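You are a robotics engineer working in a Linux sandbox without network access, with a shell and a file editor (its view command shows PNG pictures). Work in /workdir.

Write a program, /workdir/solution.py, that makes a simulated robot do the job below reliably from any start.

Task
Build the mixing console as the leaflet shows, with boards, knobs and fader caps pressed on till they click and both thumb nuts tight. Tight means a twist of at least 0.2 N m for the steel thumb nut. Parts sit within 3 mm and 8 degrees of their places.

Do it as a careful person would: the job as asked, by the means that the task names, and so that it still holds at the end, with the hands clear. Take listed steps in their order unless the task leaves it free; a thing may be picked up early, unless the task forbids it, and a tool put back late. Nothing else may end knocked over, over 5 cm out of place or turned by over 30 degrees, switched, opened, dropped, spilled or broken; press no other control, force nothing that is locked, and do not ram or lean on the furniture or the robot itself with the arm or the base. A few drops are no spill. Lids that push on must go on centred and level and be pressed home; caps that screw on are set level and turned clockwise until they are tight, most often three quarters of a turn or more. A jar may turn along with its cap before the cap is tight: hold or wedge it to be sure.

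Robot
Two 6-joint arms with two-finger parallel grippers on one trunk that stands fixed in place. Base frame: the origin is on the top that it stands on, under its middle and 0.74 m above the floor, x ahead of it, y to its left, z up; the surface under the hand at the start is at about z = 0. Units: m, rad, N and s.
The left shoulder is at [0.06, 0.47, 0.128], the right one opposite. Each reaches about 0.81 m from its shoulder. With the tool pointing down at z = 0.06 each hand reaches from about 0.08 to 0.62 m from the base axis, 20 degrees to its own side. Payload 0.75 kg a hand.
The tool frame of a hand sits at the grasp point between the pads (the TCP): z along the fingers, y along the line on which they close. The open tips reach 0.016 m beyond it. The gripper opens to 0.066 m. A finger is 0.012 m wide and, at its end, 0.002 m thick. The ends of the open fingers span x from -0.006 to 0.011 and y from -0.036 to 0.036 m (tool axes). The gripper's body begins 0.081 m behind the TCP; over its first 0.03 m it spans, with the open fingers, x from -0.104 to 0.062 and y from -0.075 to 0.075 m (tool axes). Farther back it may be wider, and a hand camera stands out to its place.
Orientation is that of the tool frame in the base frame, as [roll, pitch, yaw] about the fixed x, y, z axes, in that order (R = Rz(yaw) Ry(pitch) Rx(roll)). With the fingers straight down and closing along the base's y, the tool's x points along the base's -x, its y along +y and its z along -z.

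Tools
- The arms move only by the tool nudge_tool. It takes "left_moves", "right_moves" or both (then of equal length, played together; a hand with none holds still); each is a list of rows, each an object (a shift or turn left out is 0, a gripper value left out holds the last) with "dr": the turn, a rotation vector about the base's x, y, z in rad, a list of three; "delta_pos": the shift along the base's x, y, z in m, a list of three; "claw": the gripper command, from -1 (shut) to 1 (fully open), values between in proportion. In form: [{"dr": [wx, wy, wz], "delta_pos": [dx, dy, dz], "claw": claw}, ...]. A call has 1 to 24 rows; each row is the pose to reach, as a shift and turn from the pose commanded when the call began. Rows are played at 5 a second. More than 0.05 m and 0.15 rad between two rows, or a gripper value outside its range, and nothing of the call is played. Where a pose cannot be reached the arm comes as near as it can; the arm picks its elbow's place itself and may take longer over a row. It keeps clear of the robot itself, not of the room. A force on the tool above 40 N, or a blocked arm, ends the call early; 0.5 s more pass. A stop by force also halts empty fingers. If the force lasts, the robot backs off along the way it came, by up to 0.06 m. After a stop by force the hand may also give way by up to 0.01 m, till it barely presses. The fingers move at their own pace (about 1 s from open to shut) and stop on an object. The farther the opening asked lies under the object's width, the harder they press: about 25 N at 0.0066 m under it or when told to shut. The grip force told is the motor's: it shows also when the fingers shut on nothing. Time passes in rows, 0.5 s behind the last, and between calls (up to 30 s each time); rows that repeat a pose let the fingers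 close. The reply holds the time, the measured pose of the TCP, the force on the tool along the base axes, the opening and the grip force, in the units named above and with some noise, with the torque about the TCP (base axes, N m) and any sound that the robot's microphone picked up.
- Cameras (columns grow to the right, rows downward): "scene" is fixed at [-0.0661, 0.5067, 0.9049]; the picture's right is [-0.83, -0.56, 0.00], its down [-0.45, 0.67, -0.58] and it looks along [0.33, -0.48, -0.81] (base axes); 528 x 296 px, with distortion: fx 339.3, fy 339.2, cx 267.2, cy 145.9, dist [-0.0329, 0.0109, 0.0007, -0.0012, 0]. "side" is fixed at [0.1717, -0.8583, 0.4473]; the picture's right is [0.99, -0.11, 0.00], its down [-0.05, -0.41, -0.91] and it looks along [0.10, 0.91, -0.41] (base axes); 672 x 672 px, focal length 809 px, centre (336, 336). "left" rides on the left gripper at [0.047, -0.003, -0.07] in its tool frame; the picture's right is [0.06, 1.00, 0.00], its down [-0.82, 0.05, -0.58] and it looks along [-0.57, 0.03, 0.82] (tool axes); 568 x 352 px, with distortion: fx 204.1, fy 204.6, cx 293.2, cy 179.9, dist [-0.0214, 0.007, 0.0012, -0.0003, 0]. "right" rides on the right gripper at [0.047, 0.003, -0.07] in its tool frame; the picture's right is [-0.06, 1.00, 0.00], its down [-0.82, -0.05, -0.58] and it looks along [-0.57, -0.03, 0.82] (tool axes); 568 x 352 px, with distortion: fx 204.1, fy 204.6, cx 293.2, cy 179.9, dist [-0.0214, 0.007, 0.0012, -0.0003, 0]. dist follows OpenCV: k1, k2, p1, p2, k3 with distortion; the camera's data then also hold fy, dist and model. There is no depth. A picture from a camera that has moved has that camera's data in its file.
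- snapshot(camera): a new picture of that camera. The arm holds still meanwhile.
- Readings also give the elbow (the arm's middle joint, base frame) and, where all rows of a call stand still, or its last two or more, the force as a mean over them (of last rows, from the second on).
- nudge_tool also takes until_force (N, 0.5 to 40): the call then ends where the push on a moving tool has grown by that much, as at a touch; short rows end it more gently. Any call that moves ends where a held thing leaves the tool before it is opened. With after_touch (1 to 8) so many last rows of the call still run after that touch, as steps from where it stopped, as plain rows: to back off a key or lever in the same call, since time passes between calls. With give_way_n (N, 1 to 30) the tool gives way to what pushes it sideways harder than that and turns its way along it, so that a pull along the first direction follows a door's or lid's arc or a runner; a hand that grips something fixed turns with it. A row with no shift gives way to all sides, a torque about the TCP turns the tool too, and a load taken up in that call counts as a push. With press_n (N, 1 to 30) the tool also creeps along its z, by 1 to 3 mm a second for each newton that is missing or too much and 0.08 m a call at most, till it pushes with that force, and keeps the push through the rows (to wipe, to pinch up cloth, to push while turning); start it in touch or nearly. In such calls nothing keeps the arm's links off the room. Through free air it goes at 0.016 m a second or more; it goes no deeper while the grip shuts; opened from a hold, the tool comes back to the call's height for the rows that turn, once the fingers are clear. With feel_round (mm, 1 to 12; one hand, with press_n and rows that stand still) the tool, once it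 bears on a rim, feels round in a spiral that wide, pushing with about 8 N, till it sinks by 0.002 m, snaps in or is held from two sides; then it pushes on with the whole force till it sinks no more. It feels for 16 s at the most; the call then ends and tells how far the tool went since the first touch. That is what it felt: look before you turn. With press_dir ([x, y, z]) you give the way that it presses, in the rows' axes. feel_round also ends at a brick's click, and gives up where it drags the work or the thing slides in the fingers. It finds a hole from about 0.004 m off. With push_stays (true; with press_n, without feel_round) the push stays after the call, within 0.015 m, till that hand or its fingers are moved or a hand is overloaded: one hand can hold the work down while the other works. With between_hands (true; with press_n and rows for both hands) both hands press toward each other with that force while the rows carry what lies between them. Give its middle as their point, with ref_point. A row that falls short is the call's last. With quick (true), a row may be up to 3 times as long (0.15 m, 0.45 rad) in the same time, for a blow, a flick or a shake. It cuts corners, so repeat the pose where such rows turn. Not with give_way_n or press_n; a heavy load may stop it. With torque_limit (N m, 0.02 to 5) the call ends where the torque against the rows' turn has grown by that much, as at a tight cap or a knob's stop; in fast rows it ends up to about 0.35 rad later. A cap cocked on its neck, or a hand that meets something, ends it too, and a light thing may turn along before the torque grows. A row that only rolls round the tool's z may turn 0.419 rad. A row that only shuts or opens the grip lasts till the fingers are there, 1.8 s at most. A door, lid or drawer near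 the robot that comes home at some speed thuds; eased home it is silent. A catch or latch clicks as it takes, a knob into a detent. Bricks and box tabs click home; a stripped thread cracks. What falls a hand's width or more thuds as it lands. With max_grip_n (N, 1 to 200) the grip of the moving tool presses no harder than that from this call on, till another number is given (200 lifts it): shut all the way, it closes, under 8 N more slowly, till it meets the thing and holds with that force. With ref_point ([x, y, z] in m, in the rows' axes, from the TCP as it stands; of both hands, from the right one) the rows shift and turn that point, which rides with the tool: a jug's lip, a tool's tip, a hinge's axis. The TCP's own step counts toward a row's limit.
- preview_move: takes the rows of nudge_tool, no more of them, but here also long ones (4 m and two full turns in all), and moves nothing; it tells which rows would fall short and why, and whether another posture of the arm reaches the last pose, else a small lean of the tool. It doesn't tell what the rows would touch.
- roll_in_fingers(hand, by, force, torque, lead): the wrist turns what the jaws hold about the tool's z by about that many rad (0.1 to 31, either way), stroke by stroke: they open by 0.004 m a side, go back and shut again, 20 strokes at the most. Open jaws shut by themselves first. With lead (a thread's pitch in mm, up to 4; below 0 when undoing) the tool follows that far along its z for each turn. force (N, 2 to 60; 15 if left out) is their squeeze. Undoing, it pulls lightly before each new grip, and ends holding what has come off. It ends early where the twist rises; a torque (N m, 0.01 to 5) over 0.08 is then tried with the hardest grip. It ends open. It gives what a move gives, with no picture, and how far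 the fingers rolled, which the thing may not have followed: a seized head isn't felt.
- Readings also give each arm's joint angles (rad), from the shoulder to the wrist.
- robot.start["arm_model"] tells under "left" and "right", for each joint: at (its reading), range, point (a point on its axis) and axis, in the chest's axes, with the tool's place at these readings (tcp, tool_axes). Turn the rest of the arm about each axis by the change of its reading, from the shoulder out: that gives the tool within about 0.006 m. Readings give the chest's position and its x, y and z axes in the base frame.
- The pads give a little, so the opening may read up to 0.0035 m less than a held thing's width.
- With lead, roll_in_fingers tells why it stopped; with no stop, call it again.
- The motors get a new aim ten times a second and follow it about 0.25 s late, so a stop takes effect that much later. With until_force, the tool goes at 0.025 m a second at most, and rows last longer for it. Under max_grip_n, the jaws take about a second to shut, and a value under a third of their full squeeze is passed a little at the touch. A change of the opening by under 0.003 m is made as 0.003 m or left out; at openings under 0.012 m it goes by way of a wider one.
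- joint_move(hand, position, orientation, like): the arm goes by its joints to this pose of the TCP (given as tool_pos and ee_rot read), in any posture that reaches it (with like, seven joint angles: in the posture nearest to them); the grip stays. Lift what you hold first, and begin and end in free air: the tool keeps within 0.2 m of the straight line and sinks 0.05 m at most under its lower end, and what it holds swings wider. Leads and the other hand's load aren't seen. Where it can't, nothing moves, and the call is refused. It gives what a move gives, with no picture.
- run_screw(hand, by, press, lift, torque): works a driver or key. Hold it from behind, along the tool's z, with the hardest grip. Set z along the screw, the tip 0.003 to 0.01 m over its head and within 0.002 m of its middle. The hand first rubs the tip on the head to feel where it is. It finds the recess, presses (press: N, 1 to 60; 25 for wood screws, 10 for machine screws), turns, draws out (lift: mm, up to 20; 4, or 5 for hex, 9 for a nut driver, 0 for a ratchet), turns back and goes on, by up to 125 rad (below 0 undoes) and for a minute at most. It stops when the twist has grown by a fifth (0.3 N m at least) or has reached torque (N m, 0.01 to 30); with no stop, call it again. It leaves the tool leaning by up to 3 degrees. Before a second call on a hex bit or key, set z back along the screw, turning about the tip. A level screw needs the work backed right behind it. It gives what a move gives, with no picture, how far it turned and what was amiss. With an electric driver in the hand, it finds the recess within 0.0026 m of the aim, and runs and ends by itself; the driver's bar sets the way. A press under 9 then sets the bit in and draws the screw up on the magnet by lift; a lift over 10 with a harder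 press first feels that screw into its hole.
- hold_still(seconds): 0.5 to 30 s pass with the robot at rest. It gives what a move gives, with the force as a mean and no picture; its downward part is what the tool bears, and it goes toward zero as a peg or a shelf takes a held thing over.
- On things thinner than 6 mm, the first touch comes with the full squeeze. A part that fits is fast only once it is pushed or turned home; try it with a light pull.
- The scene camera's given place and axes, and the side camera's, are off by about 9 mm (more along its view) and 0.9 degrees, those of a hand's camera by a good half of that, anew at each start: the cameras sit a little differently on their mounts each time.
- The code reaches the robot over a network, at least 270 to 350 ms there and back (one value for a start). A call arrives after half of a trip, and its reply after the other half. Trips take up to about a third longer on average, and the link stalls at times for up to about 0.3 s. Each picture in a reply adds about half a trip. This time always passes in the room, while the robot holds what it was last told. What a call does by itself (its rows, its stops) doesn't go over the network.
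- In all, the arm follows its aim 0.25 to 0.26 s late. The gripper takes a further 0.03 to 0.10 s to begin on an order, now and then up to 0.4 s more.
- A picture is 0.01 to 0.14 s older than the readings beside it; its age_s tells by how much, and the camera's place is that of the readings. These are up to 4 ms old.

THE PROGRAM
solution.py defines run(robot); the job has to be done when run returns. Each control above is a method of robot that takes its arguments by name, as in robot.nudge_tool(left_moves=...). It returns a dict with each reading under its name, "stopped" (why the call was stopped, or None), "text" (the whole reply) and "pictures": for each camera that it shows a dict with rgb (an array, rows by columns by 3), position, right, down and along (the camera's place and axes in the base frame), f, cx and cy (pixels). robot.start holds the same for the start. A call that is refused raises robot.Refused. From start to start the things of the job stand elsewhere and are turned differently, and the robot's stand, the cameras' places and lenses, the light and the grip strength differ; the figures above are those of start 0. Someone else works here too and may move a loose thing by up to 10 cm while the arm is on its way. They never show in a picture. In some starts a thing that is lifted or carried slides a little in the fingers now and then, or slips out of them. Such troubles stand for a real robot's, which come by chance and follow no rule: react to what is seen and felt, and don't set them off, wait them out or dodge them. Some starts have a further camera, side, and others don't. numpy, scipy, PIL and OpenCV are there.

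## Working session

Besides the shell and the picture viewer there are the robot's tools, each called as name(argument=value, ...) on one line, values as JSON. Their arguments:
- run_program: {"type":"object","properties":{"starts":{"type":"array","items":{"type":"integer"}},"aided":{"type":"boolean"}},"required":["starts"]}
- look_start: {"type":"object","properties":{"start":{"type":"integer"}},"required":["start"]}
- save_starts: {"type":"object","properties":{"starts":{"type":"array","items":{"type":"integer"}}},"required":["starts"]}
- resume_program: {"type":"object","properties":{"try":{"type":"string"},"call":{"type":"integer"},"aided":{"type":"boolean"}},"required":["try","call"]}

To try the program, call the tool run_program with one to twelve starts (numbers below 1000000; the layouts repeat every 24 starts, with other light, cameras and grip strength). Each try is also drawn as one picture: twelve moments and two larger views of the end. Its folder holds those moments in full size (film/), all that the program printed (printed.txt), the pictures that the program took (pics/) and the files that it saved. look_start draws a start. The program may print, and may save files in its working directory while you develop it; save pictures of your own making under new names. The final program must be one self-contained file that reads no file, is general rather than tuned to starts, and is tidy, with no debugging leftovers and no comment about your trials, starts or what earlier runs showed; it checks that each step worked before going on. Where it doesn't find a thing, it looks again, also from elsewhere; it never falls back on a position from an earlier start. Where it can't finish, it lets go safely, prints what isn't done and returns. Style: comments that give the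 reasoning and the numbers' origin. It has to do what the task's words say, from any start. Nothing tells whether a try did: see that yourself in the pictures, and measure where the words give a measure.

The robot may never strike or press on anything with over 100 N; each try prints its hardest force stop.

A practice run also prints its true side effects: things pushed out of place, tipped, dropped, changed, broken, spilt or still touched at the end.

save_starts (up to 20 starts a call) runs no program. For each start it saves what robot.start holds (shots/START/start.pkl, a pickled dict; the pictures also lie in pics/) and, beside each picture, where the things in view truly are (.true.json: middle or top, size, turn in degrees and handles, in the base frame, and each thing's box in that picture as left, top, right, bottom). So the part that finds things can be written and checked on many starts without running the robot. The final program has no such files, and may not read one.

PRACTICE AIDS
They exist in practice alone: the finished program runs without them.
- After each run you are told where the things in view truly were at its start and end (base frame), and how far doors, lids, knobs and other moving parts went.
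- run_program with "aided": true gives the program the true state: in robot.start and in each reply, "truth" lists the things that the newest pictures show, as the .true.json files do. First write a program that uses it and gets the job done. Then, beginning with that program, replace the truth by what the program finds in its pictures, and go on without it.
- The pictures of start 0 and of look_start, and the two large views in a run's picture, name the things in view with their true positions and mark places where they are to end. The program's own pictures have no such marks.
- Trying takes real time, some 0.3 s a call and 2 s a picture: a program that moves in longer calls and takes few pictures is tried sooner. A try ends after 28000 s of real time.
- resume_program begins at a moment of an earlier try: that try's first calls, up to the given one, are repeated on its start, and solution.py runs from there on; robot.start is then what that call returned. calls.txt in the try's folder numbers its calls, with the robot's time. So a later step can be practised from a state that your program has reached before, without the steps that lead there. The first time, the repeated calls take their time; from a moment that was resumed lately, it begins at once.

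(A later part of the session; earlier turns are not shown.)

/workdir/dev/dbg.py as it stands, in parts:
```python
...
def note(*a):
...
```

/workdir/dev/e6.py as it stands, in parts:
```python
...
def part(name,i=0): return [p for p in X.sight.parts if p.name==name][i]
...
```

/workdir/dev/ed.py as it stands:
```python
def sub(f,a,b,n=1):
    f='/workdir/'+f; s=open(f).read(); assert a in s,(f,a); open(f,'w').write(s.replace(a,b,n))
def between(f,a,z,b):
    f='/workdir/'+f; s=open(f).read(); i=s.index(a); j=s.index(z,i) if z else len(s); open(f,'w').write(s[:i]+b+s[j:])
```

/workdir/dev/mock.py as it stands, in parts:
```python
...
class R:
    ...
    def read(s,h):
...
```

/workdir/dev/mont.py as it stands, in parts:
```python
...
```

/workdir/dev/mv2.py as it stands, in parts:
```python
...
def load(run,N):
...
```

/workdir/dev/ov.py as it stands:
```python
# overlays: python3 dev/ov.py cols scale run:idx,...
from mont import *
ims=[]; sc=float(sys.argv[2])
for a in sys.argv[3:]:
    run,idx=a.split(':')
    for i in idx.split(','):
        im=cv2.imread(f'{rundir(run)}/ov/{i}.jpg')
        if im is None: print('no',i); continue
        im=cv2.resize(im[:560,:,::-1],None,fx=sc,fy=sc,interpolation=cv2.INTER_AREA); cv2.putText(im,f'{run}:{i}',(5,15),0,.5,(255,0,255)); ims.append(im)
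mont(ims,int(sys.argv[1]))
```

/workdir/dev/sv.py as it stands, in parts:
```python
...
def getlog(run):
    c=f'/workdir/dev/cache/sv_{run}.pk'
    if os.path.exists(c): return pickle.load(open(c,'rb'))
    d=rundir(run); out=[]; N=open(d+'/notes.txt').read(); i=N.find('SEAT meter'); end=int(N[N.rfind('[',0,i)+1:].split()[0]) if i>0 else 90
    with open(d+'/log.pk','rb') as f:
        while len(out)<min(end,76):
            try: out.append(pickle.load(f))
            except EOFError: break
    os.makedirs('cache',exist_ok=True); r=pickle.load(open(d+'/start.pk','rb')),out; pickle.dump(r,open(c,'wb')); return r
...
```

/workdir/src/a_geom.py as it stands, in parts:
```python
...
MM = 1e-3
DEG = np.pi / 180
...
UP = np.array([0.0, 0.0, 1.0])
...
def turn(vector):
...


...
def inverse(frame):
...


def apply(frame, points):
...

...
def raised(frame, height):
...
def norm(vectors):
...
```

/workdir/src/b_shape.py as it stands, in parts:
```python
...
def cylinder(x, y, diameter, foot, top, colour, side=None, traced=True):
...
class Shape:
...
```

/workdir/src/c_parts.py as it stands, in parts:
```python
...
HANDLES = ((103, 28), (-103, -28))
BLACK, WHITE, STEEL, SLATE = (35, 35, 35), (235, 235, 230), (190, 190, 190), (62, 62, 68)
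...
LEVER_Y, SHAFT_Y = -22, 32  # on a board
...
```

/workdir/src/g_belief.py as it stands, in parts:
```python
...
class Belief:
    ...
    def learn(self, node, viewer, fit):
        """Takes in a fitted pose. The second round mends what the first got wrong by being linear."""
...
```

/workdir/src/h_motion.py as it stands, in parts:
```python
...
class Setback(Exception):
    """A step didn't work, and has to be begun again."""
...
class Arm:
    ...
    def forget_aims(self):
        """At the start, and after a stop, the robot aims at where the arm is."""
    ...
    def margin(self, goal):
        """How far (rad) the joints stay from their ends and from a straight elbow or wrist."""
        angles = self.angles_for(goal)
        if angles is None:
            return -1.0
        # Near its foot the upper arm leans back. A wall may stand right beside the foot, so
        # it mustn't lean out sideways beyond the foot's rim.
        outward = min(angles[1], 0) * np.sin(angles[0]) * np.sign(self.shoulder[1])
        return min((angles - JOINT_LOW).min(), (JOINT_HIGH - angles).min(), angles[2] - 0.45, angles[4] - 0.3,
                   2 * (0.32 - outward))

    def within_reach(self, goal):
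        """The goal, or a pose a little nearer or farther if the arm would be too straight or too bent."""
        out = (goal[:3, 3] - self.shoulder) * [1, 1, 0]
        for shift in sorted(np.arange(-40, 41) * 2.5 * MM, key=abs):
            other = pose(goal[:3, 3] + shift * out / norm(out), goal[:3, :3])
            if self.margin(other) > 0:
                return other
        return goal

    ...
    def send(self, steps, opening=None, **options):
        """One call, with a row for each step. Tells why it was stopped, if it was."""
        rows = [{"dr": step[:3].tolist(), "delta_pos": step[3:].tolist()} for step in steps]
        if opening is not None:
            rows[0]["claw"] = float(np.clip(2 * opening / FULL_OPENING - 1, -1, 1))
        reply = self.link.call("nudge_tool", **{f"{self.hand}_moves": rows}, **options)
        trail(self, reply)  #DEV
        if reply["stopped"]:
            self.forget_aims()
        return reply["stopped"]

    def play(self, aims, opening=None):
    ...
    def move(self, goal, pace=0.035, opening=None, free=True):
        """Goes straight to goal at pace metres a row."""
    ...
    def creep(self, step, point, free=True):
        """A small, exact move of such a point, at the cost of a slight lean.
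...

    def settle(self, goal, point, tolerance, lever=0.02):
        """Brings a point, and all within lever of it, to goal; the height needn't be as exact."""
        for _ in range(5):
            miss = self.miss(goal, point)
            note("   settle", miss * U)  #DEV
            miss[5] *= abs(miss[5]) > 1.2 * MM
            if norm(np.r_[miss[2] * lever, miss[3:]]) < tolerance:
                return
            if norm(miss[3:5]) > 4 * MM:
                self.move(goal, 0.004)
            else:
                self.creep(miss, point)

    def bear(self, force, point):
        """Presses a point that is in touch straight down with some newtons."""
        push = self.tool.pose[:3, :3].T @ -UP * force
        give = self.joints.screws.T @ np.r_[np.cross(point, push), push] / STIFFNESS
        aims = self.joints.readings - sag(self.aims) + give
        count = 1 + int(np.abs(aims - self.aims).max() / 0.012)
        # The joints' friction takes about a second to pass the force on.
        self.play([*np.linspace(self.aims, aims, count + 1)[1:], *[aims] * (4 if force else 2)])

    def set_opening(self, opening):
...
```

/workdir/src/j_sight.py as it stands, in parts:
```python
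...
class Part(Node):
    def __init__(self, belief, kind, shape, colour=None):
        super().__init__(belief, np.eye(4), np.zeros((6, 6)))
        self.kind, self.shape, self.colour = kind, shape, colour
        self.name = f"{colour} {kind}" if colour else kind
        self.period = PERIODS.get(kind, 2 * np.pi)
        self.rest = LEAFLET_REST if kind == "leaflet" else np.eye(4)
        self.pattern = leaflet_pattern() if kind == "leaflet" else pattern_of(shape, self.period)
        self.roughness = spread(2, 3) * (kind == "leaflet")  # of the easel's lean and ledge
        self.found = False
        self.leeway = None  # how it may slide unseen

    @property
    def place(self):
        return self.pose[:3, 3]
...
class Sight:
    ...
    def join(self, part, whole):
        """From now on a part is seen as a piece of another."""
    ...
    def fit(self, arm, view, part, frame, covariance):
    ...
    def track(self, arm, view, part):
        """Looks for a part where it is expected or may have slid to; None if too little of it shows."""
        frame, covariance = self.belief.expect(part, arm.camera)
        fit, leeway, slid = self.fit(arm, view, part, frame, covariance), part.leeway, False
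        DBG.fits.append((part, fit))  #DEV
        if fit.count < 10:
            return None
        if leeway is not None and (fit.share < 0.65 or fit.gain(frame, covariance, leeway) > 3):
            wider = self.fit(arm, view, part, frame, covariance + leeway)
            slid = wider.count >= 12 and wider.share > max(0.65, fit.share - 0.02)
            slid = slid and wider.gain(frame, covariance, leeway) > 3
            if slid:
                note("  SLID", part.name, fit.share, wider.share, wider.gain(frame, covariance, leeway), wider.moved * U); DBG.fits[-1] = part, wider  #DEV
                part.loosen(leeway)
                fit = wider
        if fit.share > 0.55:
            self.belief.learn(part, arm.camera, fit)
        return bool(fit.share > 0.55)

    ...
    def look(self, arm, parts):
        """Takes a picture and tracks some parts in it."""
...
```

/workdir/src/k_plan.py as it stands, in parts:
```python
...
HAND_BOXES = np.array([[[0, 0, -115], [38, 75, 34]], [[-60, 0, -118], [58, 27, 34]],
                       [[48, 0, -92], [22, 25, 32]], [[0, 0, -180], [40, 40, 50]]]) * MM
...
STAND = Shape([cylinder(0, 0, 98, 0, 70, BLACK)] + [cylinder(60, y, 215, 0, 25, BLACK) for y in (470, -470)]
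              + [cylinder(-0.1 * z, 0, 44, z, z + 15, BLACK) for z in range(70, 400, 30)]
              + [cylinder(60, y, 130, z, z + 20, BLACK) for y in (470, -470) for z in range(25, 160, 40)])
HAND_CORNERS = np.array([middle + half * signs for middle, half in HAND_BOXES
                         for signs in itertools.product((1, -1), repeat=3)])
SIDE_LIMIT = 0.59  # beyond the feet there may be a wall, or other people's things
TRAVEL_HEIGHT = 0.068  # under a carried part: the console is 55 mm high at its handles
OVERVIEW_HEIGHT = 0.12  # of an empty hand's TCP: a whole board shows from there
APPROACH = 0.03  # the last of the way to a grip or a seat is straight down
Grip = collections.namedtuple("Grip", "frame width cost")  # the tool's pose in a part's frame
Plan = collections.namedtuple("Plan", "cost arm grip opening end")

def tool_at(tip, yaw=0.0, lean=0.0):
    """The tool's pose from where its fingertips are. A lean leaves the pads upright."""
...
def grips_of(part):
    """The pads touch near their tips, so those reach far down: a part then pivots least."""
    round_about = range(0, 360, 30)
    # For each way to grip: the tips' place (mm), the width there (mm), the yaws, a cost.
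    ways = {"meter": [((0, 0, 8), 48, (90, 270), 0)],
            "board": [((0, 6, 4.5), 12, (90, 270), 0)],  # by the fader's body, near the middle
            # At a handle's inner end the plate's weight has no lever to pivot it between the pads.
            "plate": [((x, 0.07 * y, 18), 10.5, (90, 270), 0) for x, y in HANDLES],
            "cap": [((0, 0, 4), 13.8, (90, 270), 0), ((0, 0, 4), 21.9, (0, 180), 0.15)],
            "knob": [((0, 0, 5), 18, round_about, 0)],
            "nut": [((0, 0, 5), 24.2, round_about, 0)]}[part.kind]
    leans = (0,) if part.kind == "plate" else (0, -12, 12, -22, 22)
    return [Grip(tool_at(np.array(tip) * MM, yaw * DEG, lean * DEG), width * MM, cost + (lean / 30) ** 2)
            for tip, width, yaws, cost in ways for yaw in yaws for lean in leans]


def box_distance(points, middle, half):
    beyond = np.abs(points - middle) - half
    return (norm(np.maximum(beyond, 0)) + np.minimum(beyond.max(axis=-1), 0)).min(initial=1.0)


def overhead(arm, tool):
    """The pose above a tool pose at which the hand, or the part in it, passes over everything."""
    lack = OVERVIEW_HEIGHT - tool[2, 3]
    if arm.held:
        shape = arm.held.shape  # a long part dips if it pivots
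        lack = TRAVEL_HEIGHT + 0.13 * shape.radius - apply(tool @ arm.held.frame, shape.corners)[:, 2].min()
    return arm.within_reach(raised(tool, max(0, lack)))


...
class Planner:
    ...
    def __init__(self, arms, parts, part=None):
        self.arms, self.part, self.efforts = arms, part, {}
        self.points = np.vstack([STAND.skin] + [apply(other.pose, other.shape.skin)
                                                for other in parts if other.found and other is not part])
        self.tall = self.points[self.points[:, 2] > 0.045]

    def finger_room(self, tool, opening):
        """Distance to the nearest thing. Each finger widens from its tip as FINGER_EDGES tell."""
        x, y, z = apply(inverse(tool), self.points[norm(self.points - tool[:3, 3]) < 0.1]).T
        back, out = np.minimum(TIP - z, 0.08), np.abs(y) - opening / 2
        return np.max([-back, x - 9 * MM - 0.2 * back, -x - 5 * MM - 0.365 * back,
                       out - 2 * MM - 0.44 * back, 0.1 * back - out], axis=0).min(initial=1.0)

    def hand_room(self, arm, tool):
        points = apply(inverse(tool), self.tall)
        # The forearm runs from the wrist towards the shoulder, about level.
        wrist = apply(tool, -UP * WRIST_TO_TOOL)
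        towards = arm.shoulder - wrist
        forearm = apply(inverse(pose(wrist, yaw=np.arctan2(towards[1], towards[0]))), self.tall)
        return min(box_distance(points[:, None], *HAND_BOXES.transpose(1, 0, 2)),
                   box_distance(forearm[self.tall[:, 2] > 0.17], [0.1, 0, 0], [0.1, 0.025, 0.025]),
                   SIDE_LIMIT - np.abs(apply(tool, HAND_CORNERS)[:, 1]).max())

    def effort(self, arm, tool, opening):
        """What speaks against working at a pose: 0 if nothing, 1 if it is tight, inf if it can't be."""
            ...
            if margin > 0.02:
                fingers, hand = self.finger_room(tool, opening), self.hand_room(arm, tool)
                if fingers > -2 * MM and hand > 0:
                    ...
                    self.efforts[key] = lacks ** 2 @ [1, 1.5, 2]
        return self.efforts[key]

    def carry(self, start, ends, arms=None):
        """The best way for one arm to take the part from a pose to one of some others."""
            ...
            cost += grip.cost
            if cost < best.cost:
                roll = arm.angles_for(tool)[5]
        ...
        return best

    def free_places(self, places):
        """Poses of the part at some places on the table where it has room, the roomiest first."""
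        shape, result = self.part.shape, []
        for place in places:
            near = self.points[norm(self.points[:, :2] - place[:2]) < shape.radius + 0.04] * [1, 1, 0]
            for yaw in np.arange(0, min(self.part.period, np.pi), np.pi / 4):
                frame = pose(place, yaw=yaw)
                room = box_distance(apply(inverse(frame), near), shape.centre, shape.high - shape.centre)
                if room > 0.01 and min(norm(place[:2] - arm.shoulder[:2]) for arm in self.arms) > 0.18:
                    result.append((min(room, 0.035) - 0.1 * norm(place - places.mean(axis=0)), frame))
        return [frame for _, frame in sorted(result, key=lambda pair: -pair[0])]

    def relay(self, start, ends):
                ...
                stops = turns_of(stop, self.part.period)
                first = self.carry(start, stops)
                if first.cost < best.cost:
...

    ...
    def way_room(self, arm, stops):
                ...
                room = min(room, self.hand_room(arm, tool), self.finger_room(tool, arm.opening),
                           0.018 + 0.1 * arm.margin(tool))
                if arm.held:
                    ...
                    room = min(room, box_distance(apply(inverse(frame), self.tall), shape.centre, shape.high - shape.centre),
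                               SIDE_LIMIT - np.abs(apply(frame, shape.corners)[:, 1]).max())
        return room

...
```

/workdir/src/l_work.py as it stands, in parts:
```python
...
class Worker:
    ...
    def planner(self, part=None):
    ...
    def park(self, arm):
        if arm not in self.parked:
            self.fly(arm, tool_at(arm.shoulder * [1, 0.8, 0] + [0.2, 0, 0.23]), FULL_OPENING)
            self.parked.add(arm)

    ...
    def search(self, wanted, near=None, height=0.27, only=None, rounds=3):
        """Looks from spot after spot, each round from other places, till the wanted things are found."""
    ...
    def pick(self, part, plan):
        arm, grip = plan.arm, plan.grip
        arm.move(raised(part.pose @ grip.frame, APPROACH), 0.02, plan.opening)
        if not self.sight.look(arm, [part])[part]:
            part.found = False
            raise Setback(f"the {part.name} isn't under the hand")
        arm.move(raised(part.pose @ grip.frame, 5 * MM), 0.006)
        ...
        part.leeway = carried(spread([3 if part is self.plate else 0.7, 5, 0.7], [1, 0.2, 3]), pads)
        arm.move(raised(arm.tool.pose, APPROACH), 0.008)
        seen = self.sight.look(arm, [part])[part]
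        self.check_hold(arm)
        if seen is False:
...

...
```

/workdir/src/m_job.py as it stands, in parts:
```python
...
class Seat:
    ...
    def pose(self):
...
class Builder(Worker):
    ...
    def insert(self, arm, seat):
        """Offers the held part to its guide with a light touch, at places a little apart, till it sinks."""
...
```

run_program(starts=[0], aided=true)

```text
start 0: the program ran to its end; ended at 79 s after 224 calls; force stops 0; side effects: none; picture: runs/020_start0/film.png
truly, at the start (base frame, m): console case middle [0.295, 0.031, 0.024], turned -97.0 degrees; needle meter middle [0.39, -0.338, 0.011], turned -68.0 degrees; faceplate middle [0.261, 0.339, 0.014], turned -94.0 degrees; red channel board middle [0.18, -0.215, 0.016], turned -94.0 degrees; yellow channel board middle [0.26, -0.153, 0.016], turned -86.0 degrees; green channel board middle [0.251, -0.271, 0.016], turned -92.0 degrees; blue channel board middle [0.287, -0.371, 0.016], turned -57.0 degrees; steel thumb nut middle [0.454, -0.157, 0.007], turned -115.0 degrees; steel thumb nut middle [0.424, -0.269, 0.007], turned -77.0 degrees; red fader cap middle [0.393, -0.194, 0.007], turned -95.0 degrees; console knob middle [0.42, 0.183, 0.009], turned -91.0 degrees; yellow fader cap middle [0.445, -0.208, 0.007], turned -75.0 degrees; console knob middle [0.416, 0.376, 0.009], turned -76.0 degrees; green fader cap middle [0.438, -0.075, 0.007], turned -92.0 degrees; console knob middle [0.417, 0.224, 0.009], turned -103.0 degrees; blue fader cap middle [0.371, -0.157, 0.007], turned -106.0 degrees
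truly, at the end (base frame, m): console case middle [0.295, 0.031, 0.024], turned -97.0 degrees; needle meter middle [0.39, -0.338, 0.011], turned -68.0 degrees; faceplate middle [0.261, 0.339, 0.014], turned -94.0 degrees; red channel board middle [0.18, -0.215, 0.016], turned -94.0 degrees; yellow channel board middle [0.26, -0.153, 0.016], turned -86.0 degrees; green channel board middle [0.251, -0.271, 0.016], turned -92.0 degrees; blue channel board middle [0.287, -0.371, 0.016], turned -57.0 degrees; steel thumb nut middle [0.454, -0.157, 0.007], turned -115.0 degrees; steel thumb nut middle [0.424, -0.269, 0.007], turned -77.0 degrees; red fader cap middle [0.393, -0.194, 0.007], turned -95.0 degrees; console knob middle [0.42, 0.183, 0.009], turned -91.0 degrees; yellow fader cap middle [0.445, -0.208, 0.007], turned -75.0 degrees; console knob middle [0.416, 0.376, 0.009], turned -76.0 degrees; green fader cap middle [0.438, -0.075, 0.007], turned -92.0 degrees; console knob middle [0.417, 0.224, 0.009], turned -103.0 degrees; blue fader cap middle [0.371, -0.157, 0.007], turned -106.0 degrees
```

```bash
cd /workdir; cat runs/020_*/out.txt | cut -c1-700
```

```text
1 None [0.135, 0.17, 0.135, 0.17, 0.135, 0.17, 0.13, 0.165, 0.13, 0.165]
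1 -0.2 [0.135, 0.17, 0.135, 0.17, 0.135, 0.17, 0.13, 0.165, 0.13, 0.165]
1 -1 [0.135, 0.17, 0.135, 0.17, 0.135, 0.17, 0.13, 0.165, 0.13, 0.165]
-0.2 None [0.135, 0.145, 0.14, 0.155, 0.14, 0.155, 0.135, 0.145, 0.135, 0.15]
-0.2 -0.2 [0.135, 0.145, 0.14, 0.155, 0.14, 0.155, 0.135, 0.145, 0.135, 0.15]
-0.2 -1 [0.135, 0.145, 0.14, 0.155, 0.14, 0.155, 0.135, 0.145, 0.135, 0.15]
{'stopped': None, 'text': "right hand would fall short: row 11, 12, 13, 14, 15, 16, 17, 18, 19, 20, 21 (row 11: the arm would meet the robot's body; short by 0.003 m and 0.0 rad; no clear posture reaches the last pose from here)", 'right hand would fall short': "row 11, 12, 13, 14, 15, 16, 17, 18, 19, 20, 21 (row 11: the arm would meet the robot's body; short by 0.003 m and 0.0 rad; no clear posture reaches the last pose from here)", 'truth': [{'name': 'console case', 'centre': [0.295, 0.031, 0.024], 'size': [0.266, 0.168, 0.048], 'yaw': -97.0, 'tilt': 0, 'foot_top_z': [0.0, 0.048]}, {'name': 'needle meter', 'centre': [0.39, -0.338, 0.011], 'size': [0.048, 0.03, 0.021], 'yaw': -68.0, 'tilt':
6 90 [1, 1, 1, 2, 2, 3, 5, 9, 9]
6 270 [0, 0, 0, 0, 3, 2, 2, 1, 1]
32 0 [9, 9, 9, 9, 6, 4, 3, 3, 2]
32 90 [1, 2, 3, 4, 6, 9, 9, 9, 9]
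32 180 [2, 3, 3, 4, 6, 9, 9, 9, 9]
32 270 [0, 0, 0, 0, 6, 4, 3, 3, 1]
6 90 [1, 1, 2, 3, 4, 6, 9, 9, 9]
6 270 [9, 9, 9, 6, 4, 3, 2, 2, 1]
32 0 [9, 9, 9, 9, 9, 5, 4, 3, 2]
32 90 [1, 3, 4, 5, 9, 9, 9, 9, 9]
32 180 [3, 3, 4, 5, 9, 9, 9, 9, 9]
32 270 [9, 9, 9, 9, 9, 6, 4, 3, 1]
6 90 [1, 2, 3, 4, 5, 9, 9, 9, 9]
6 270 [9, 9, 9, 9, 5, 4, 3, 3, 2]
32 0 [9, 9, 9, 9, 9, 9, 5, 4, 2]
32 90 [3, 4, 5, 6, 9, 9, 9, 9, 9]
32 180 [3, 4, 5, 6, 9, 9, 9, 9, 9]
32 270 [9, 9, 9, 9, 9, 9, 5, 4, 2]
```

```bash
cd /workdir; cat > /tmp/pv.py <<'E'
import pickle,re,sys,glob
import numpy as np
src=''.join(open(f).read() for f in sorted(glob.glob('/workdir/src/[a-k]_*.py')))
exec(src)
D=pickle.load(open('/workdir/runs/019_start0/pv.pk','rb'))
S=np.array([0.06,-0.47,0])
X=[] # (pose, opening, ok)
for z,yaw,lean,rs,poses,text in D:
    m=re.search(r'row (\d+)',text)
    i=int(m.group(1))-1 if m else len(poses)
    X.append((poses[i-1],.066,1))
    if m: X.append((poses[i],.066,0))
L=open('/workdir/runs/020_start0/out.txt').read().split('\n')
for r,(b,yaw) in zip(eval(L[3][10:]),[(b,y) for b in (0,.4,.8,1.2,1.57) for y in (0,90)]):
    for dr,ok in ((0,0),(.005,1)): X.append((tool_at(S+[(r+dr)*np.cos(b),(r+dr)*np.sin(b),.005],b-yaw*DEG),.0264,ok))
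zs=np.array([.1,.06,.05,.04,.03,.02,.01,0,-.01]); Bs=(pose([.147,-.364,0],yaw=-90*DEG),pose([.163,-.368,0],yaw=-93*DEG),pose([.177,-.37,0],yaw=-104*DEG))
LE=(-40,-30,-22,-12,0,12,22,30,40)
for j,l in enumerate(L[7:25]):
    y,yaw,res=l.split(' ',2)
    for le,n in zip(LE,eval(res)):
        T=Bs[j//6]@tool_at(np.array([0,int(y),4.5])*MM,int(yaw)*DEG,le*DEG)
        if n: X.append((raised(T,zs[n-1]),.0264,1))
        if 0<n<9: X.append((raised(T,zs[n]),.0264,0))
Ts=np.array([x[0] for x in X]); op=np.array([x[1] for x in X]); ok=np.array([x[2] for x in X])*2-1
Ts[:,:3,3]-=S
def dist(p):
    # capsule on the axis: radius R, from z=-inf to H ; spheres on the hand
    R,H=p[:2]; out=[]
    for x,y,z,r,f in [(*p[2:6],.5),(p[6],0,p[7],p[8],0),(p[9],0,p[10],p[11],0),(0,p[12],p[13],p[14],0)]:
        for s in (1,-1):
            c=Ts[:,:3,3]+Ts[:,:3,0]*x+Ts[:,:3,1]*(s*(y+f*op))[:,None]+Ts[:,:3,2]*z
            out.append(np.hypot(norm(c[:,:2]),np.maximum(c[:,2]-H,0))-R-r)
    return np.array(out)
from scipy.optimize import least_squares
p0=np.array([.11,.03, 0,.01,-.01,.02, .048,-.09,.03, -.09,-.118,.035, .05,-.11,.035])
r=least_squares(lambda p:np.r_[np.minimum(dist(p).min(0)*ok,0),.03*(p-p0)],p0)
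np.set_printoptions(precision=1,suppress=True,linewidth=200)
print(r.x*1e3); e=dist(r.x).min(0)*1e3; print(np.sort(e[ok<0])[-15:],np.sort(e[ok>0])[:15],len(e)); print(np.bincount(dist(r.x).argmin(0)[ok<0]//2))
E
python3 /tmp/pv.py
```

```text
[ 127.6   20.1    3.     6.4  -24.2   16.5   -3.9 -104.3   54.4  -71.  -119.5   25.1   18.   -85.6   41.6]
[ 5.3  5.3  5.3  5.7  6.1  6.1  6.2  6.2  7.2  7.5  7.7  7.9  8.8 10.6 13.5] [-19.9 -17.6 -11.1 -11.1  -9.5  -9.   -7.6  -6.8  -6.6  -6.4  -6.2  -5.3  -5.2  -5.2  -5. ] 378
[72  2  2 63]
```

```bash
cd /workdir; sed -i '/^def dist/,$d' /tmp/pv.py; cp /tmp/pv.py /tmp/pv0.py; cat >> /tmp/pv.py <<'E'
from scipy.optimize import least_squares
np.set_printoptions(precision=1,suppress=True,linewidth=200)
def dist(p):
    out=[]
    for x,y,z,r,f in [(0,*p[6:8],0,.5),(*p[8:12],0),(p[12],0,p[13],p[14],0),(p[15],0,p[16],p[17],0)]:
        for s in (1,-1):
            c=Ts[:,:3,3]+Ts[:,:3,0]*x+Ts[:,:3,1]*(s*(y+f*op))[:,None]+Ts[:,:3,2]*z
            out.append(np.minimum(norm(c-[p[0],0,p[1]])-p[2],norm(c-[p[3],0,p[4]])-p[5])-r)
    return np.array(out)
best=None; rng=np.random.default_rng(0)
p0=np.array([0,.02,.14,0,.1,.08, .01,-.01, 0,.03,-.09,.02, .04,-.08,.01, -.07,-.118,.015])
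for i in range(40):
    r=least_squares(lambda p:np.r_[np.minimum(dist(p).min(0)*ok,0),.03*(p-p0)],p0+rng.normal(size=18)*.008)
    if best is None or r.cost<best.cost: best=r
r=best;print(r.x*1e3); e=dist(r.x).min(0)*1e3; print(np.sort(e[ok<0])[-15:],np.sort(e[ok>0])[:15],len(e)); print(np.bincount(dist(r.x).argmin(0)[ok<0]//2))
E
python3 /tmp/pv.py
```

```text
[  12.4   29.8  138.2    8.4   42.9  114.4    9.1  -40.6    4.2   28.4    6.1  -27.4   -7.8 -156.6   56.    -7.5 -118.9   31.6]
[ 3.6  3.6  3.6  3.9  4.6  5.   5.   5.5  5.8  7.1  7.7  8.1  8.7 11.  13.1] [-18.5 -14.8 -13.9 -10.4  -7.8  -6.3  -5.5  -5.4  -5.2  -4.9  -4.7  -4.7  -4.6  -4.   -3.9] 378
[116  13  10]
```

```bash
cd /workdir; cp /tmp/pv0.py /tmp/pv.py; cat >> /tmp/pv.py <<'E'
np.set_printoptions(precision=0,suppress=True,linewidth=200)
def room(T,op): return norm(apply(T,[[0,s*(op/2+.009),-.04] for s in (1,-1)])-S-[.01,0,.03]).min()-.14
for j,l in enumerate(L[7:25]):
    y,yaw,res=l.split(' ',2)
    print(y,yaw,res,np.array([room(Bs[j//6]@tool_at(np.array([0,int(y),4.5])*MM,int(yaw)*DEG,le*DEG),.0264) for le in LE])*1e3)
for D_ in (130,170,200):
    ST=Shape([cylinder(60,-470,215,0,25,BLACK)]+[cylinder(60,-470,D_ if z<100 else 130,z,z+20,BLACK) for z in range(25,160,40)]).skin
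    e=np.array([(room(T,o),box_distance(apply(inverse(T),ST)[:,None],*HAND_BOXES.transpose(1,0,2))) for T,o,k in X])*1e3
    bad=e[(ok<0)&(e.min(1)>3)]; print(D_,len(bad),bad.T, np.sort(e[ok>0].min(1))[::15])
E
python3 /tmp/pv.py
```

```text
6 90 [1, 1, 1, 2, 2, 3, 5, 9, 9] [-42. -37. -32. -26. -18. -10.  -4.   1.   7.]
6 270 [0, 0, 0, 0, 3, 2, 2, 1, 1] [  7.   1.  -4. -10. -18. -26. -32. -37. -42.]
32 0 [9, 9, 9, 9, 6, 4, 3, 3, 2] [ 28.  22.  16.   9.   0.  -8. -16. -21. -27.]
32 90 [1, 2, 3, 4, 6, 9, 9, 9, 9] [-28. -21. -16.  -8.   1.  10.  17.  23.  29.]
32 180 [2, 3, 3, 4, 6, 9, 9, 9, 9] [-27. -21. -16.  -8.   0.   9.  16.  22.  28.]
32 270 [0, 0, 0, 0, 6, 4, 3, 3, 1] [ 29.  23.  17.  10.   1.  -8. -16. -21. -28.]
6 90 [1, 1, 2, 3, 4, 6, 9, 9, 9] [-36. -31. -26. -19. -10.  -2.   5.  10.  16.]
6 270 [9, 9, 9, 6, 4, 3, 2, 2, 1] [ 16.  10.   5.  -2. -10. -19. -26. -31. -36.]
32 0 [9, 9, 9, 9, 9, 5, 4, 3, 2] [ 34.  28.  23.  16.   8.  -1.  -8. -13. -19.]
32 90 [1, 3, 4, 5, 9, 9, 9, 9, 9] [-20. -13.  -8.   0.  10.  19.  26.  32.  38.]
32 180 [3, 3, 4, 5, 9, 9, 9, 9, 9] [-19. -13.  -8.  -1.   8.  16.  23.  28.  34.]
32 270 [9, 9, 9, 9, 9, 6, 4, 3, 1] [ 38.  32.  26.  19.  10.   0.  -8. -13. -20.]
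6 90 [1, 2, 3, 4, 5, 9, 9, 9, 9] [-26. -22. -17. -12.  -4.   3.   9.  14.  19.]
6 270 [9, 9, 9, 9, 5, 4, 3, 3, 2] [ 19.  14.   9.   3.  -4. -12. -17. -22. -26.]
32 0 [9, 9, 9, 9, 9, 9, 5, 4, 2] [ 43.  37.  32.  24.  15.   6.  -2.  -8. -14.]
32 90 [3, 4, 5, 6, 9, 9, 9, 9, 9] [-13.  -7.  -2.   5.  14.  22.  29.  34.  40.]
32 180 [3, 4, 5, 6, 9, 9, 9, 9, 9] [-14.  -8.  -2.   6.  15.  24.  32.  37.  43.]
32 270 [9, 9, 9, 9, 9, 9, 5, 4, 2] [ 40.  34.  29.  22.  14.   5.  -2.  -7. -13.]
130 17 [[41. 36.  6. 17. 13.  7. 10. 19. 10.  4.  3.  3.  3.  3.  6.  7.  8.]
 [23. 20. 15. 11. 17. 23. 23. 39. 15. 17. 16. 22. 16. 14.  4.  6.  6.]] [-25. -17. -11.  -8.  -6.  -4.  -0.   3.   4.   7.   9.  15.  20.  27.  33.  64.]
170 17 [[41. 36.  6. 17. 13.  7. 10. 19. 10.  4.  3.  3.  3.  3.  6.  7.  8.]
 [11.  3. 15. 11. 17. 23. 23. 39. 15. 17. 16. 11. 16. 14.  4.  6.  6.]] [-25. -17. -11.  -8.  -6.  -4.  -1.   2.   4.   7.   9.  15.  18.  25.  33.  64.]
200 14 [[ 6. 17. 13.  7. 10. 19. 10.  4.  3.  3.  3.  3.  7.  8.]
 [15. 11. 17. 23. 23. 39. 15. 17. 16.  6.  6. 14.  6.  4.]] [-25. -17. -11.  -8.  -6.  -4.  -2.   1.   4.   6.   8.  14.  18.  25.  33.  64.]
```

```bash
cd /workdir; grep -h "SAID" runs/018_*/notes.txt | sed -E 's/^\[[0-9]+ [0-9]+s\] +//; s/[0-9.]+/N/g' | cut -c1-230 | sort | uniq -c | sort -rn | head -20; grep SLID runs/018_*/notes.txt | sed -E 's/runs.018_start//; s/.notes.txt//; s/ +/ /g' | cut -c1-150
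```

```text
     85 SAID None | heard: snap {'heard': 'snap'}
     19 SAID stopped in row N (left hand): the torque grew by the amount asked; the commanded pose is now the measured one | stopped in row N (left hand): the torque grew by the amount asked; the commanded pose is now the measured one {'s
     14 SAID stopped in row N (right hand): the torque grew by the amount asked; the commanded pose is now the measured one | stopped in row N (right hand): the torque grew by the amount asked; the commanded pose is now the measured one {
     12 SAID None | right hand out of reach, approached as far as the arm can: row N (row N: the arm would meet the robot's body; short by N m and N rad) {'right hand out of reach, approached as far as the arm can': "row N (row N: the arm
     12 SAID None | head pan, tilt: [N, N] / heard: snap {'head pan, tilt': [N, N], 'heard': 'snap'}
      6 SAID stopped in row N (left hand): the arm was blocked (upper arm on something outside); the commanded pose is now the measured one | the left upper arm leant on something, up to N N / hardest press of base, trunk or arm so far: N
      2 SAID stopped in row N (right hand): the torque grew by the amount asked; the commanded pose is now the measured one | head pan, tilt: [N, N] / stopped in row N (right hand): the torque grew by the amount asked; the commanded pose 
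      2 SAID stopped in row N (left hand): the torque grew by the amount asked; the commanded pose is now the measured one | head pan, tilt: [N, N] / stopped in row N (left hand): the torque grew by the amount asked; the commanded pose is
143:[209 422s] SLID plate 0.08 0.91 4500.29 [-27.5 0.7 -0.4 -0.2 -11.2 0.1]
143:[212 428s] SLID plate 0.97 0.97 9.5 [-0.2 0.5 -0.1 -0.4 -0.7 -0.9]
143:[221 442s] SLID plate 0.8 0.96 408.77 [-2.1 -2.5 -0.8 0.8 -2.2 4.5]
143:[230 458s] SLID plate 0.96 0.96 86.14 [-0.1 1.3 0. -0.6 -0.1 -2.5]
48:[50 108s] SLID meter 0.62 0.71 52.09 [-4.1 -0.1 -0.1 -0.9 -4.2 4.3]
48:[148 276s] SLID meter 0.94 0.99 82.8 [ 4.7 0.1 0.1 0.9 5.2 -4.2]
49:[51 111s] SLID meter 0.99 0.99 10.32 [-2.5 0. -0.2 0. -0.2 -2.1]
58:[64 138s] SLID meter 0.78 0.78 18.37 [ 1.8 -0.6 -0.1 -0.4 -2.8 -1.8]
58:[165 336s] SLID blue board 0.54 0.9 351.98 [14.4 1.3 -0.1 -0.3 2.5 -1.6]
59:[88 184s] SLID red board 0.94 0.95 16.59 [ 8.4 -0.3 0.3 -0.4 1.7 -4.5]
60:[175 353s] SLID blue board 0.82 0.92 66.06 [ 6. 0.3 -0.1 -0.1 0.9 -0.4]
60:[206 412s] SLID plate 0.26 0.94 593.86 [ 9.9 0.2 0.1 -0.1 4.1 0.4]
```

```bash
cd /workdir; ./nt 18.143 196 213 | cut -c1-170; cd dev; python3 ov.py 3 0.45 18.143:199,206,209
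```

```text
196 look case 0.85/1030 0.3; blue board 0.91/257 0.5;
196 SEATED blue board True True [-0.1 -0. -0. -0. -0.1 0.1]
196 CHECK seated blue board est [227.3 78.7 28.] true-est [1.7 0.3 -0.] yaw 96.42 96.0 tilt 0.05 0
196 SEAT faceplate
196 PLAN plate 0.04 right open 24.5 grip 0.0 margin 0.37 0.64 None
199 look plate 1.00/367 0.8;
201 look plate 0.94/414 0.3;
202 settle [-0.1 0.3 0.1 -1.8 0.3 -6.2]
203 settle [0.1 -1.1 0.2 -0.1 -0. -0.1]
204 shut 11.5
204 CHECK shut plate est [216. -296.7 13.5] true-est [1. -0.3 0.5] yaw 94.49 94.0 tilt 0.01 0
206 look plate 0.96/310 3.2;
206 inhand plate [1.6 -1.1 0. 0.5 0.3 0.4] [-0.4 -0.6 3.1] 11.5
206 CHECK held plate est [215.5 -298.1 39.4] true-est [1.5 0.1 -0.4] yaw 94.31 94.0 tilt 1.84 2
209 SLID plate 0.08 0.91 4500.29 [-27.5 0.7 -0.4 -0.2 -11.2 0.1]
209 look case 1.00/144 0.3; plate 0.91/261 11.2;
209 inhand plate [2.2 -28.7 0.2 6.7 0.6 2.7] [-11.2 -0.2 -0.3] 11.7
209 CHECK held plate est [214.1 67.3 95.1] true-est [1.9 -0.3 0.9] yaw 95.88 96.0 tilt 27.26 27
212 SLID plate 0.97 0.97 9.5 [-0.2 0.5 -0.1 -0.4 -0.7 -0.9]
212 look case 0.98/41 0.7; plate 0.97/245 1.2;
212 inhand plate [2.7 -28.9 0.4 6.3 0.7 2.8] [-1. -0.4 0.5] 11.7
212 CHECK held plate est [220.4 16.7 95.1] true-est [2.6 0.3 -0.1] yaw 95.71 96.0 tilt 1.03 1
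```

View /workdir/v/a.png

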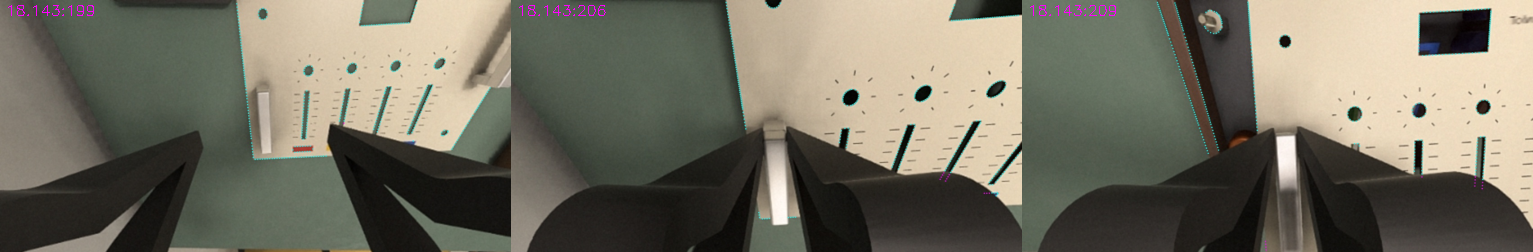

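```bash
cd /workdir; cp -r src old/src_ctx6; cat > /tmp/e.py <<'E'
import sys; sys.path.insert(0,'/workdir/dev')
from ed import *
M='src/h_motion.py'
sub(M,"2 * (0.32 - outward))","2 * (0.24 - outward))")
sub(M,'''    def within_reach(self, goal):''','''    def within_reach(self, goal, margin=0.0):''')
sub(M,"            if self.margin(other) > 0:\n","            if self.margin(other) > margin:\n")
sub(M,'''        if reply["stopped"]:
            self.forget_aims()
        return reply["stopped"]
''','''        stop = reply["stopped"] or next((reply[key] for key in reply if "out of reach" in key), None)
        if stop:
            self.forget_aims()
        return stop
''')
between(M,"    def settle(","    def bear(",'''    def settle(self, goal, point, tolerance, lever=0.02):
        """Brings a point, and all within lever of it, to goal; the height needn't be as exact."""
        for _ in range(5):
            miss = self.miss(goal, point)
            note("   settle", miss * U)  #DEV
            miss[5] *= abs(miss[5]) > 1.2 * MM
            if norm(np.r_[miss[2] * lever, miss[3:]]) < tolerance:
                return
            if norm(miss[3:5]) > 4 * MM or abs(miss[5]) > 0.02:
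                self.move(goal, 0.004)
            else:
                self.creep(miss, point)
        if norm(self.miss(goal, point)[3:]) > 4 * MM:
            raise Setback(f"the {self.hand} hand doesn't get where it is sent")

''')
P='src/k_plan.py'
sub(P,'''SIDE_LIMIT = 0.59  # beyond the feet there may be a wall, or other people's things
''','''SIDE_LIMIT = 0.59  # beyond the feet there may be a wall, or other people's things
FAR_LIMIT = 0.62  # or the top of the leaflet, which may lean on a wall
FOOT_CLEARANCE = 0.125  # of a rising part, from an arm's axis
''')
sub(P,'''Grip = collections.namedtuple("Grip", "frame width cost")  # the tool's pose in a part's frame
''','''# The frame is the tool's pose in the part's. A makeshift only serves to lay the part somewhere handier.
Grip = collections.namedtuple("Grip", "name frame width cost makeshift")
''')
between(P,"    # For each way to grip","def box_distance",'''    # For each way to grip: the tips' place (mm), the width there (mm), the yaws, a cost.
    ways = {"meter": [((0, 0, 8), 48, (90, 270), 0), ((0, 0, 8), 29.8, (0, 180), 0.4)],
            # By the fader's body, near the middle; or else by the potentiometer.
            "board": [((0, 6, 4.5), 12, (90, 270), 0), ((0, SHAFT_Y - 1, 4.5), 13.7, (90, 270), 0.4)],
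            # At a handle's inner end the plate's weight has no lever to pivot it between the pads.
            "plate": [((x, 0.07 * y, 18), 10.5, (90, 270), 0) for x, y in HANDLES],
            "cap": [((0, 0, 4), 13.8, (90, 270), 0), ((0, 0, 4), 21.9, (0, 180), 0.15)],
            "knob": [((0, 0, 5), 18, round_about, 0)],
            "nut": [((0, 0, 5), 24.2, round_about, 0)]}[part.kind]
    # A leaning tip's lower corner dips, so it is set a little higher.
    return [Grip((tip, yaw, lean), tool_at((tip + UP * abs(lean) / 25) * MM, yaw * DEG, lean * DEG), width * MM,
                 cost + (lean / 30) ** 2, cost > 0.3 or abs(lean) > 25)
            for tip, width, yaws, cost in ways for yaw in yaws for lean in (0, -12, 12, -22, 22, -32, 32)]


''')
sub(P,"return arm.within_reach(raised(tool, max(0, lack)))","return arm.within_reach(raised(tool, max(0, lack)), 0.08)")
sub(P,'''        self.points = np.vstack([STAND.skin] + [apply(other.pose, other.shape.skin)
                                                for other in parts if other.found and other is not part])
        self.tall = self.points[self.points[:, 2] > 0.045]
''','''        self.points = np.vstack([STAND.skin] + [apply(other.pose, other.shape.skin)
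                                                for other in parts if other.found and other is not part])
        self.tall = self.points[self.points[:, 2] > 0.045]
        self.limits = np.array([max(FAR_LIMIT, self.tall[:, 0].max() - 0.02), SIDE_LIMIT])

    def wall_room(self, points):
        return (self.limits - np.abs(points[:, :2])).min()

    def foot_room(self, frame):
        """How far the part, at some pose, is from the arms' feet."""
        skin = apply(frame, self.part.shape.skin)
        return min(norm((skin - arm.shoulder)[:, :2]).min() for arm in self.arms) - FOOT_CLEARANCE
''')
sub(P,"                   SIDE_LIMIT - np.abs(apply(tool, HAND_CORNERS)[:, 1]).max())","                   self.wall_room(apply(tool, HAND_CORNERS)))")
between(P,"                fingers, hand = self.finger_room","        return self.efforts[key]",'''                # The robot keeps the middles of its fingers 0.14 m from the middle of its foot.
                middles = apply(tool, [[0, side * (opening / 2 + 9 * MM), -0.04] for side in (1, -1)])
                body = norm(middles - arm.shoulder * [1, 1, 0] - [0.01, 0, 0.03]).min() - 0.14
                fingers, hand = self.finger_room(tool, opening), self.hand_room(arm, tool)
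                if fingers > -2 * MM and hand > -5 * MM and body > 0:
                    lacks = np.maximum(1 - np.array([margin / 0.3, fingers / (4 * MM), hand / 0.025, body / 0.02]), 0)
                    self.efforts[key] = lacks ** 2 @ [1, 1.5, 2, 2]
''')
between(P,"    def carry(","            if cost < best.cost:",'''    def carry(self, start, ends, makeshift=False):
        """The best way for one arm to take the part from a pose to one of some others."""
        best = Plan(np.inf, None, None, None, None)
        grips = [grip for grip in grips_of(self.part) if makeshift or not grip.makeshift]
        for arm, grip in itertools.product(self.arms, grips):
            tool = start @ grip.frame
            # Between close neighbours the fingers open less wide.
            cost, opening = min((self.effort(arm, tool, grip.width + spare) + extra, grip.width + spare)
                                for spare, extra in ((14 * MM, 0), (8 * MM, 0.2)))
            cost += grip.cost + 0.3 * self.part.failures[arm.hand, grip.name]
''')
sub(P,"first = self.carry(start, stops)","first = self.carry(start, stops, makeshift=True)")
sub(P,'''    def free_places(self, places):
''','''    def table_room(self, frame, points):
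        """How far the part, lying at some pose, is from what stands on the table under some points."""
        shape = self.part.shape
        return box_distance(apply(inverse(frame), points * [1, 1, 0]), shape.centre, shape.high - shape.centre)

    def way_out(self):
        """The shift along the table that takes the part clear of an arm's foot; mostly none."""
        def cost(shift):
            frame = pose(shift) @ self.part.pose
            room = self.table_room(frame, self.points[len(STAND.skin):])
            return max(0, -self.foot_room(frame)) + 2 * max(0, 3 * MM - room) + 0.1 * norm(shift)

        lengths = np.arange(0, 0.05, 0.01) if self.foot_room(self.part.pose) < -3 * MM else [0]
        return min((turn(UP * angle * DEG) @ [length, 0, 0] for length in lengths for angle in range(0, 360, 30)), key=cost)

    def free_places(self, places):
''')
sub(P,"< shape.radius + 0.04] * [1, 1, 0]","< shape.radius + 0.04]")
sub(P,'''                room = box_distance(apply(inverse(frame), near), shape.centre, shape.high - shape.centre)
                if room > 0.01 and min(norm(place[:2] - arm.shoulder[:2]) for arm in self.arms) > 0.18:
''','''                room = self.table_room(frame, near)
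                if room > 0.01:
''')
sub(P,"0.018 + 0.1 * arm.margin(tool))","0.008 + 0.1 * arm.margin(tool))")
sub(P,"SIDE_LIMIT - np.abs(apply(frame, shape.corners)[:, 1]).max())","self.wall_room(apply(frame, shape.corners)), self.foot_room(frame) + 0.02)")
W='src/l_work.py'
sub(W,"tool_at(arm.shoulder * [1, 0.8, 0] + [0.2, 0, 0.23])","tool_at(arm.shoulder * [1, 0.87, 0] + [0.23, 0, 0.23])")
sub(W,'''        arm, grip = plan.arm, plan.grip
        arm.move(raised(part.pose @ grip.frame, APPROACH), 0.02, plan.opening)
''','''        arm, grip = plan.arm, plan.grip
        part.failures[arm.hand, grip.name] += 1  # if this is needed again, another grip is preferred
        arm.set_opening(plan.opening)
        arm.move(raised(part.pose @ grip.frame, APPROACH), 0.02)
''')
sub(W,'''        arm.move(raised(arm.tool.pose, APPROACH), 0.008)
        seen = self.sight.look(arm, [part])[part]
''','''        shift = self.planner(part).way_out()
        if shift.any():
            note("  way out", shift * 1e3)  #DEV
            arm.move(pose(shift + UP * 4 * MM) @ arm.tool.pose, 0.005, free=False)
            part.source = pose(shift) @ part.source
        arm.move(arm.within_reach(raised(arm.tool.pose, APPROACH)), 0.008)
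        seen = self.sight.look(arm, [part])[part]
''')
S='src/j_sight.py'
sub(S,'''        self.leeway = None  # how it may slide unseen
''','''        self.leeway = None  # how it may slide unseen
        self.best_share = 0.0  # of its edges that matched since it was picked up
        self.grip, self.source, self.failures = None, None, collections.Counter()
''')
sub(S,"wider.share > max(0.65, fit.share - 0.02)","wider.share > max(0.65, fit.share - 0.02, 0.84 * part.best_share)")
sub(S,'''        if fit.share > 0.55:
            self.belief.learn(part, arm.camera, fit)
''','''        part.best_share = max(part.best_share, fit.share) if part is arm.held else 0.0
        if fit.share > 0.55:
            self.belief.learn(part, arm.camera, fit)
''')
E
python3 /tmp/e.py; ./mk; time ./mockall
```

```text
0 ok [736 [rb, n] r2 | 1 ok [521 [] r3 | 2 ok [526 [] r4 | 3 ok [523 [] r2 | 4 ok [582 [rb, bb, n] r4 | 5 ok [559 [rb, n] r2 | 6 ok [547 [n] r4 | 7 ok [518 [] r2 | 8 ok [527 [] r4 | 9 ok [572 [rb, n] r7 | 10 ok [526 [] r2 | 11 ok [519 [] r2 | 12 ok [544 [n] r2 | 13 ok [522 [] r4 | 14 ok [522 [] r2 | 15 ok [519 [] r2 | 16 ok [524 [] r4 | 17 ok [526 [] r3 | 18 ok [516 [] r2 | 19 ok [559 [rb, n] r3 | 20 ok [552 [n] r7 | 21 ok [525 [] r2 | 22 ok [522 [] r3 | 23 ok [552 [yc] r5 | 

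real	3m53.532s
user	7m20.105s
sys	0m2.221s
```

```bash
cd /tmp; grep "way out" m_start*/notes.txt | sed -E 's/m_start//; s/.notes.txt//; s/ +/ /g' | tr '\n' ';'; echo; grep "PLAN" m_start*/notes.txt | sed -E 's/m_start//; s/.notes.txt:\[[0-9]+ [0-9]+s\]//; s/(red|yellow|green|blue) /\1_/' | awk '$4>1.0' | cut -c1-110; grep route m_start*/notes.txt | sed -E 's/m_start//; s/.notes.txt//; s/ +/ /g' | awk '$4<3' | tr '\n' ';'; grep -h route m_start{1,9}/notes.txt
```

```text
1:[183 298s] way out [ 5. -8.7 0. ];10:[161 270s] way out [20. 0. 0.];11:[158 262s] way out [5. 8.7 0. ];12:[163 277s] way out [17.3 10. 0. ];12:[192 329s] way out [30. 0. 0.];13:[157 259s] way out [10. 0. 0.];14:[188 314s] way out [20. 0. 0.];15:[183 302s] way out [30. 0. 0.];2:[187 309s] way out [ 17.3 -10. 0. ];21:[162 273s] way out [20. 0. 0.];22:[185 311s] way out [20. 0. 0.];23:[182 294s] way out [26. 15. 0.];4:[180 307s] way out [15. 26. 0.];5:[207 359s] way out [10. 0. 0.];6:[162 278s] way out [26. 15. 0.];
10 PLAN nut 1.27 right open 38.2 grip 0.54 margin 0.32 0.18 None
11 PLAN blue_board 1.13 right open 26.0 grip 0.54 margin 0.38 0.48 None
11 PLAN nut 1.23 right open 38.2 grip 0.54 margin 0.31 0.17 None
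15 PLAN nut 1.44 right open 38.2 grip 0.54 margin 0.3 0.15 None
22 PLAN red_board 1.04 right open 26.0 grip 0.54 margin 0.43 0.18 None
23 PLAN meter 1.09 left open 62.0 grip 0.0 margin 0.19 0.48 None
23 PLAN knob 1.14 right open 32.0 grip 0.54 margin 0.27 0.41 None
23 PLAN yellow_cap 6.48 left open 35.9 grip 1.29 margin 0.48 0.48 [100. -20.]
4 PLAN blue_board 1.16 right open 27.7 grip 0.94 margin 0.37 0.32 [140. -20.]
6 PLAN blue_board 1.79 right open 20.0 grip 0.54 margin 0.35 0.42 None
9 PLAN meter 1.07 right open 62.0 grip 0.16 margin 0.34 0.33 None
[26 36s]   route 15.92 14.0 3
[43 63s]   route 15.97 14.0 3
[387 641s]   route 21.64 14.0 3
[26 36s]   route 15.95 14.0 3
[43 63s]   route 16.0 14.0 3
[378 643s]   route 18.66 14.0 3
[396 675s]   route 32.82 14.0 3
[409 697s]   route 17.09 14.0 3
[427 730s]   route 36.16 14.0 3
[440 752s]   route 18.65 14.0 3
```

```bash
cd /workdir; grep "PLAN.*cap" runs/018_start143/notes.txt; grep "found.*leaflet" runs/018_start143/notes.txt; grep -h "way round" runs/018_*/notes.txt | awk '{a=$(NF-1); b=$NF; if (a-b<0.25) print}' ; cd dev; python3 ov.py 1 1.0 18.48:48
```

```text
[603 1219s] PLAN red cap 0.04 left open 27.8 grip 0.0 margin 0.5 0.46 None
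[637 1284s] PLAN yellow cap 1.02 left open 35.9 grip 0.69 margin 0.37 0.39 None
[668 1347s] PLAN green cap 0.06 left open 27.8 grip 0.0 margin 0.47 0.64 None
[698 1406s] PLAN blue cap 0.32 left open 35.9 grip 0.31 margin 0.46 0.64 None
[156 292s]   way round meter 0.98 0.74
[241 463s]   way round yellow board 0.99 0.75
[270 518s]   way round green board 0.96 0.75
[301 577s]   way round blue board 0.96 0.74
[65 136s]   way round red board 0.99 0.78
[124 243s]   way round green board 0.97 0.73
[152 296s]   way round blue board 0.98 0.76
[41 92s]   way round meter 0.67 0.99
[68 140s]   way round red board 0.99 0.75
[123 240s]   way round green board 0.95 0.73
[158 305s]   way round blue board 0.99 0.76
[127 259s]   way round green board 0.99 0.8
[142 284s]   way round green board 0.66 0.76
[152 300s]   way round green board 0.96 0.75
[129 266s]   way round green board 0.96 0.74
[41 95s]   way round meter 0.9 0.68
[124 259s]   way round green board 0.97 0.78
[40 93s]   way round meter 0.98 0.79
[128 264s]   way round green board 0.96 0.74
[40 91s]   way round meter 1.0 0.76
```

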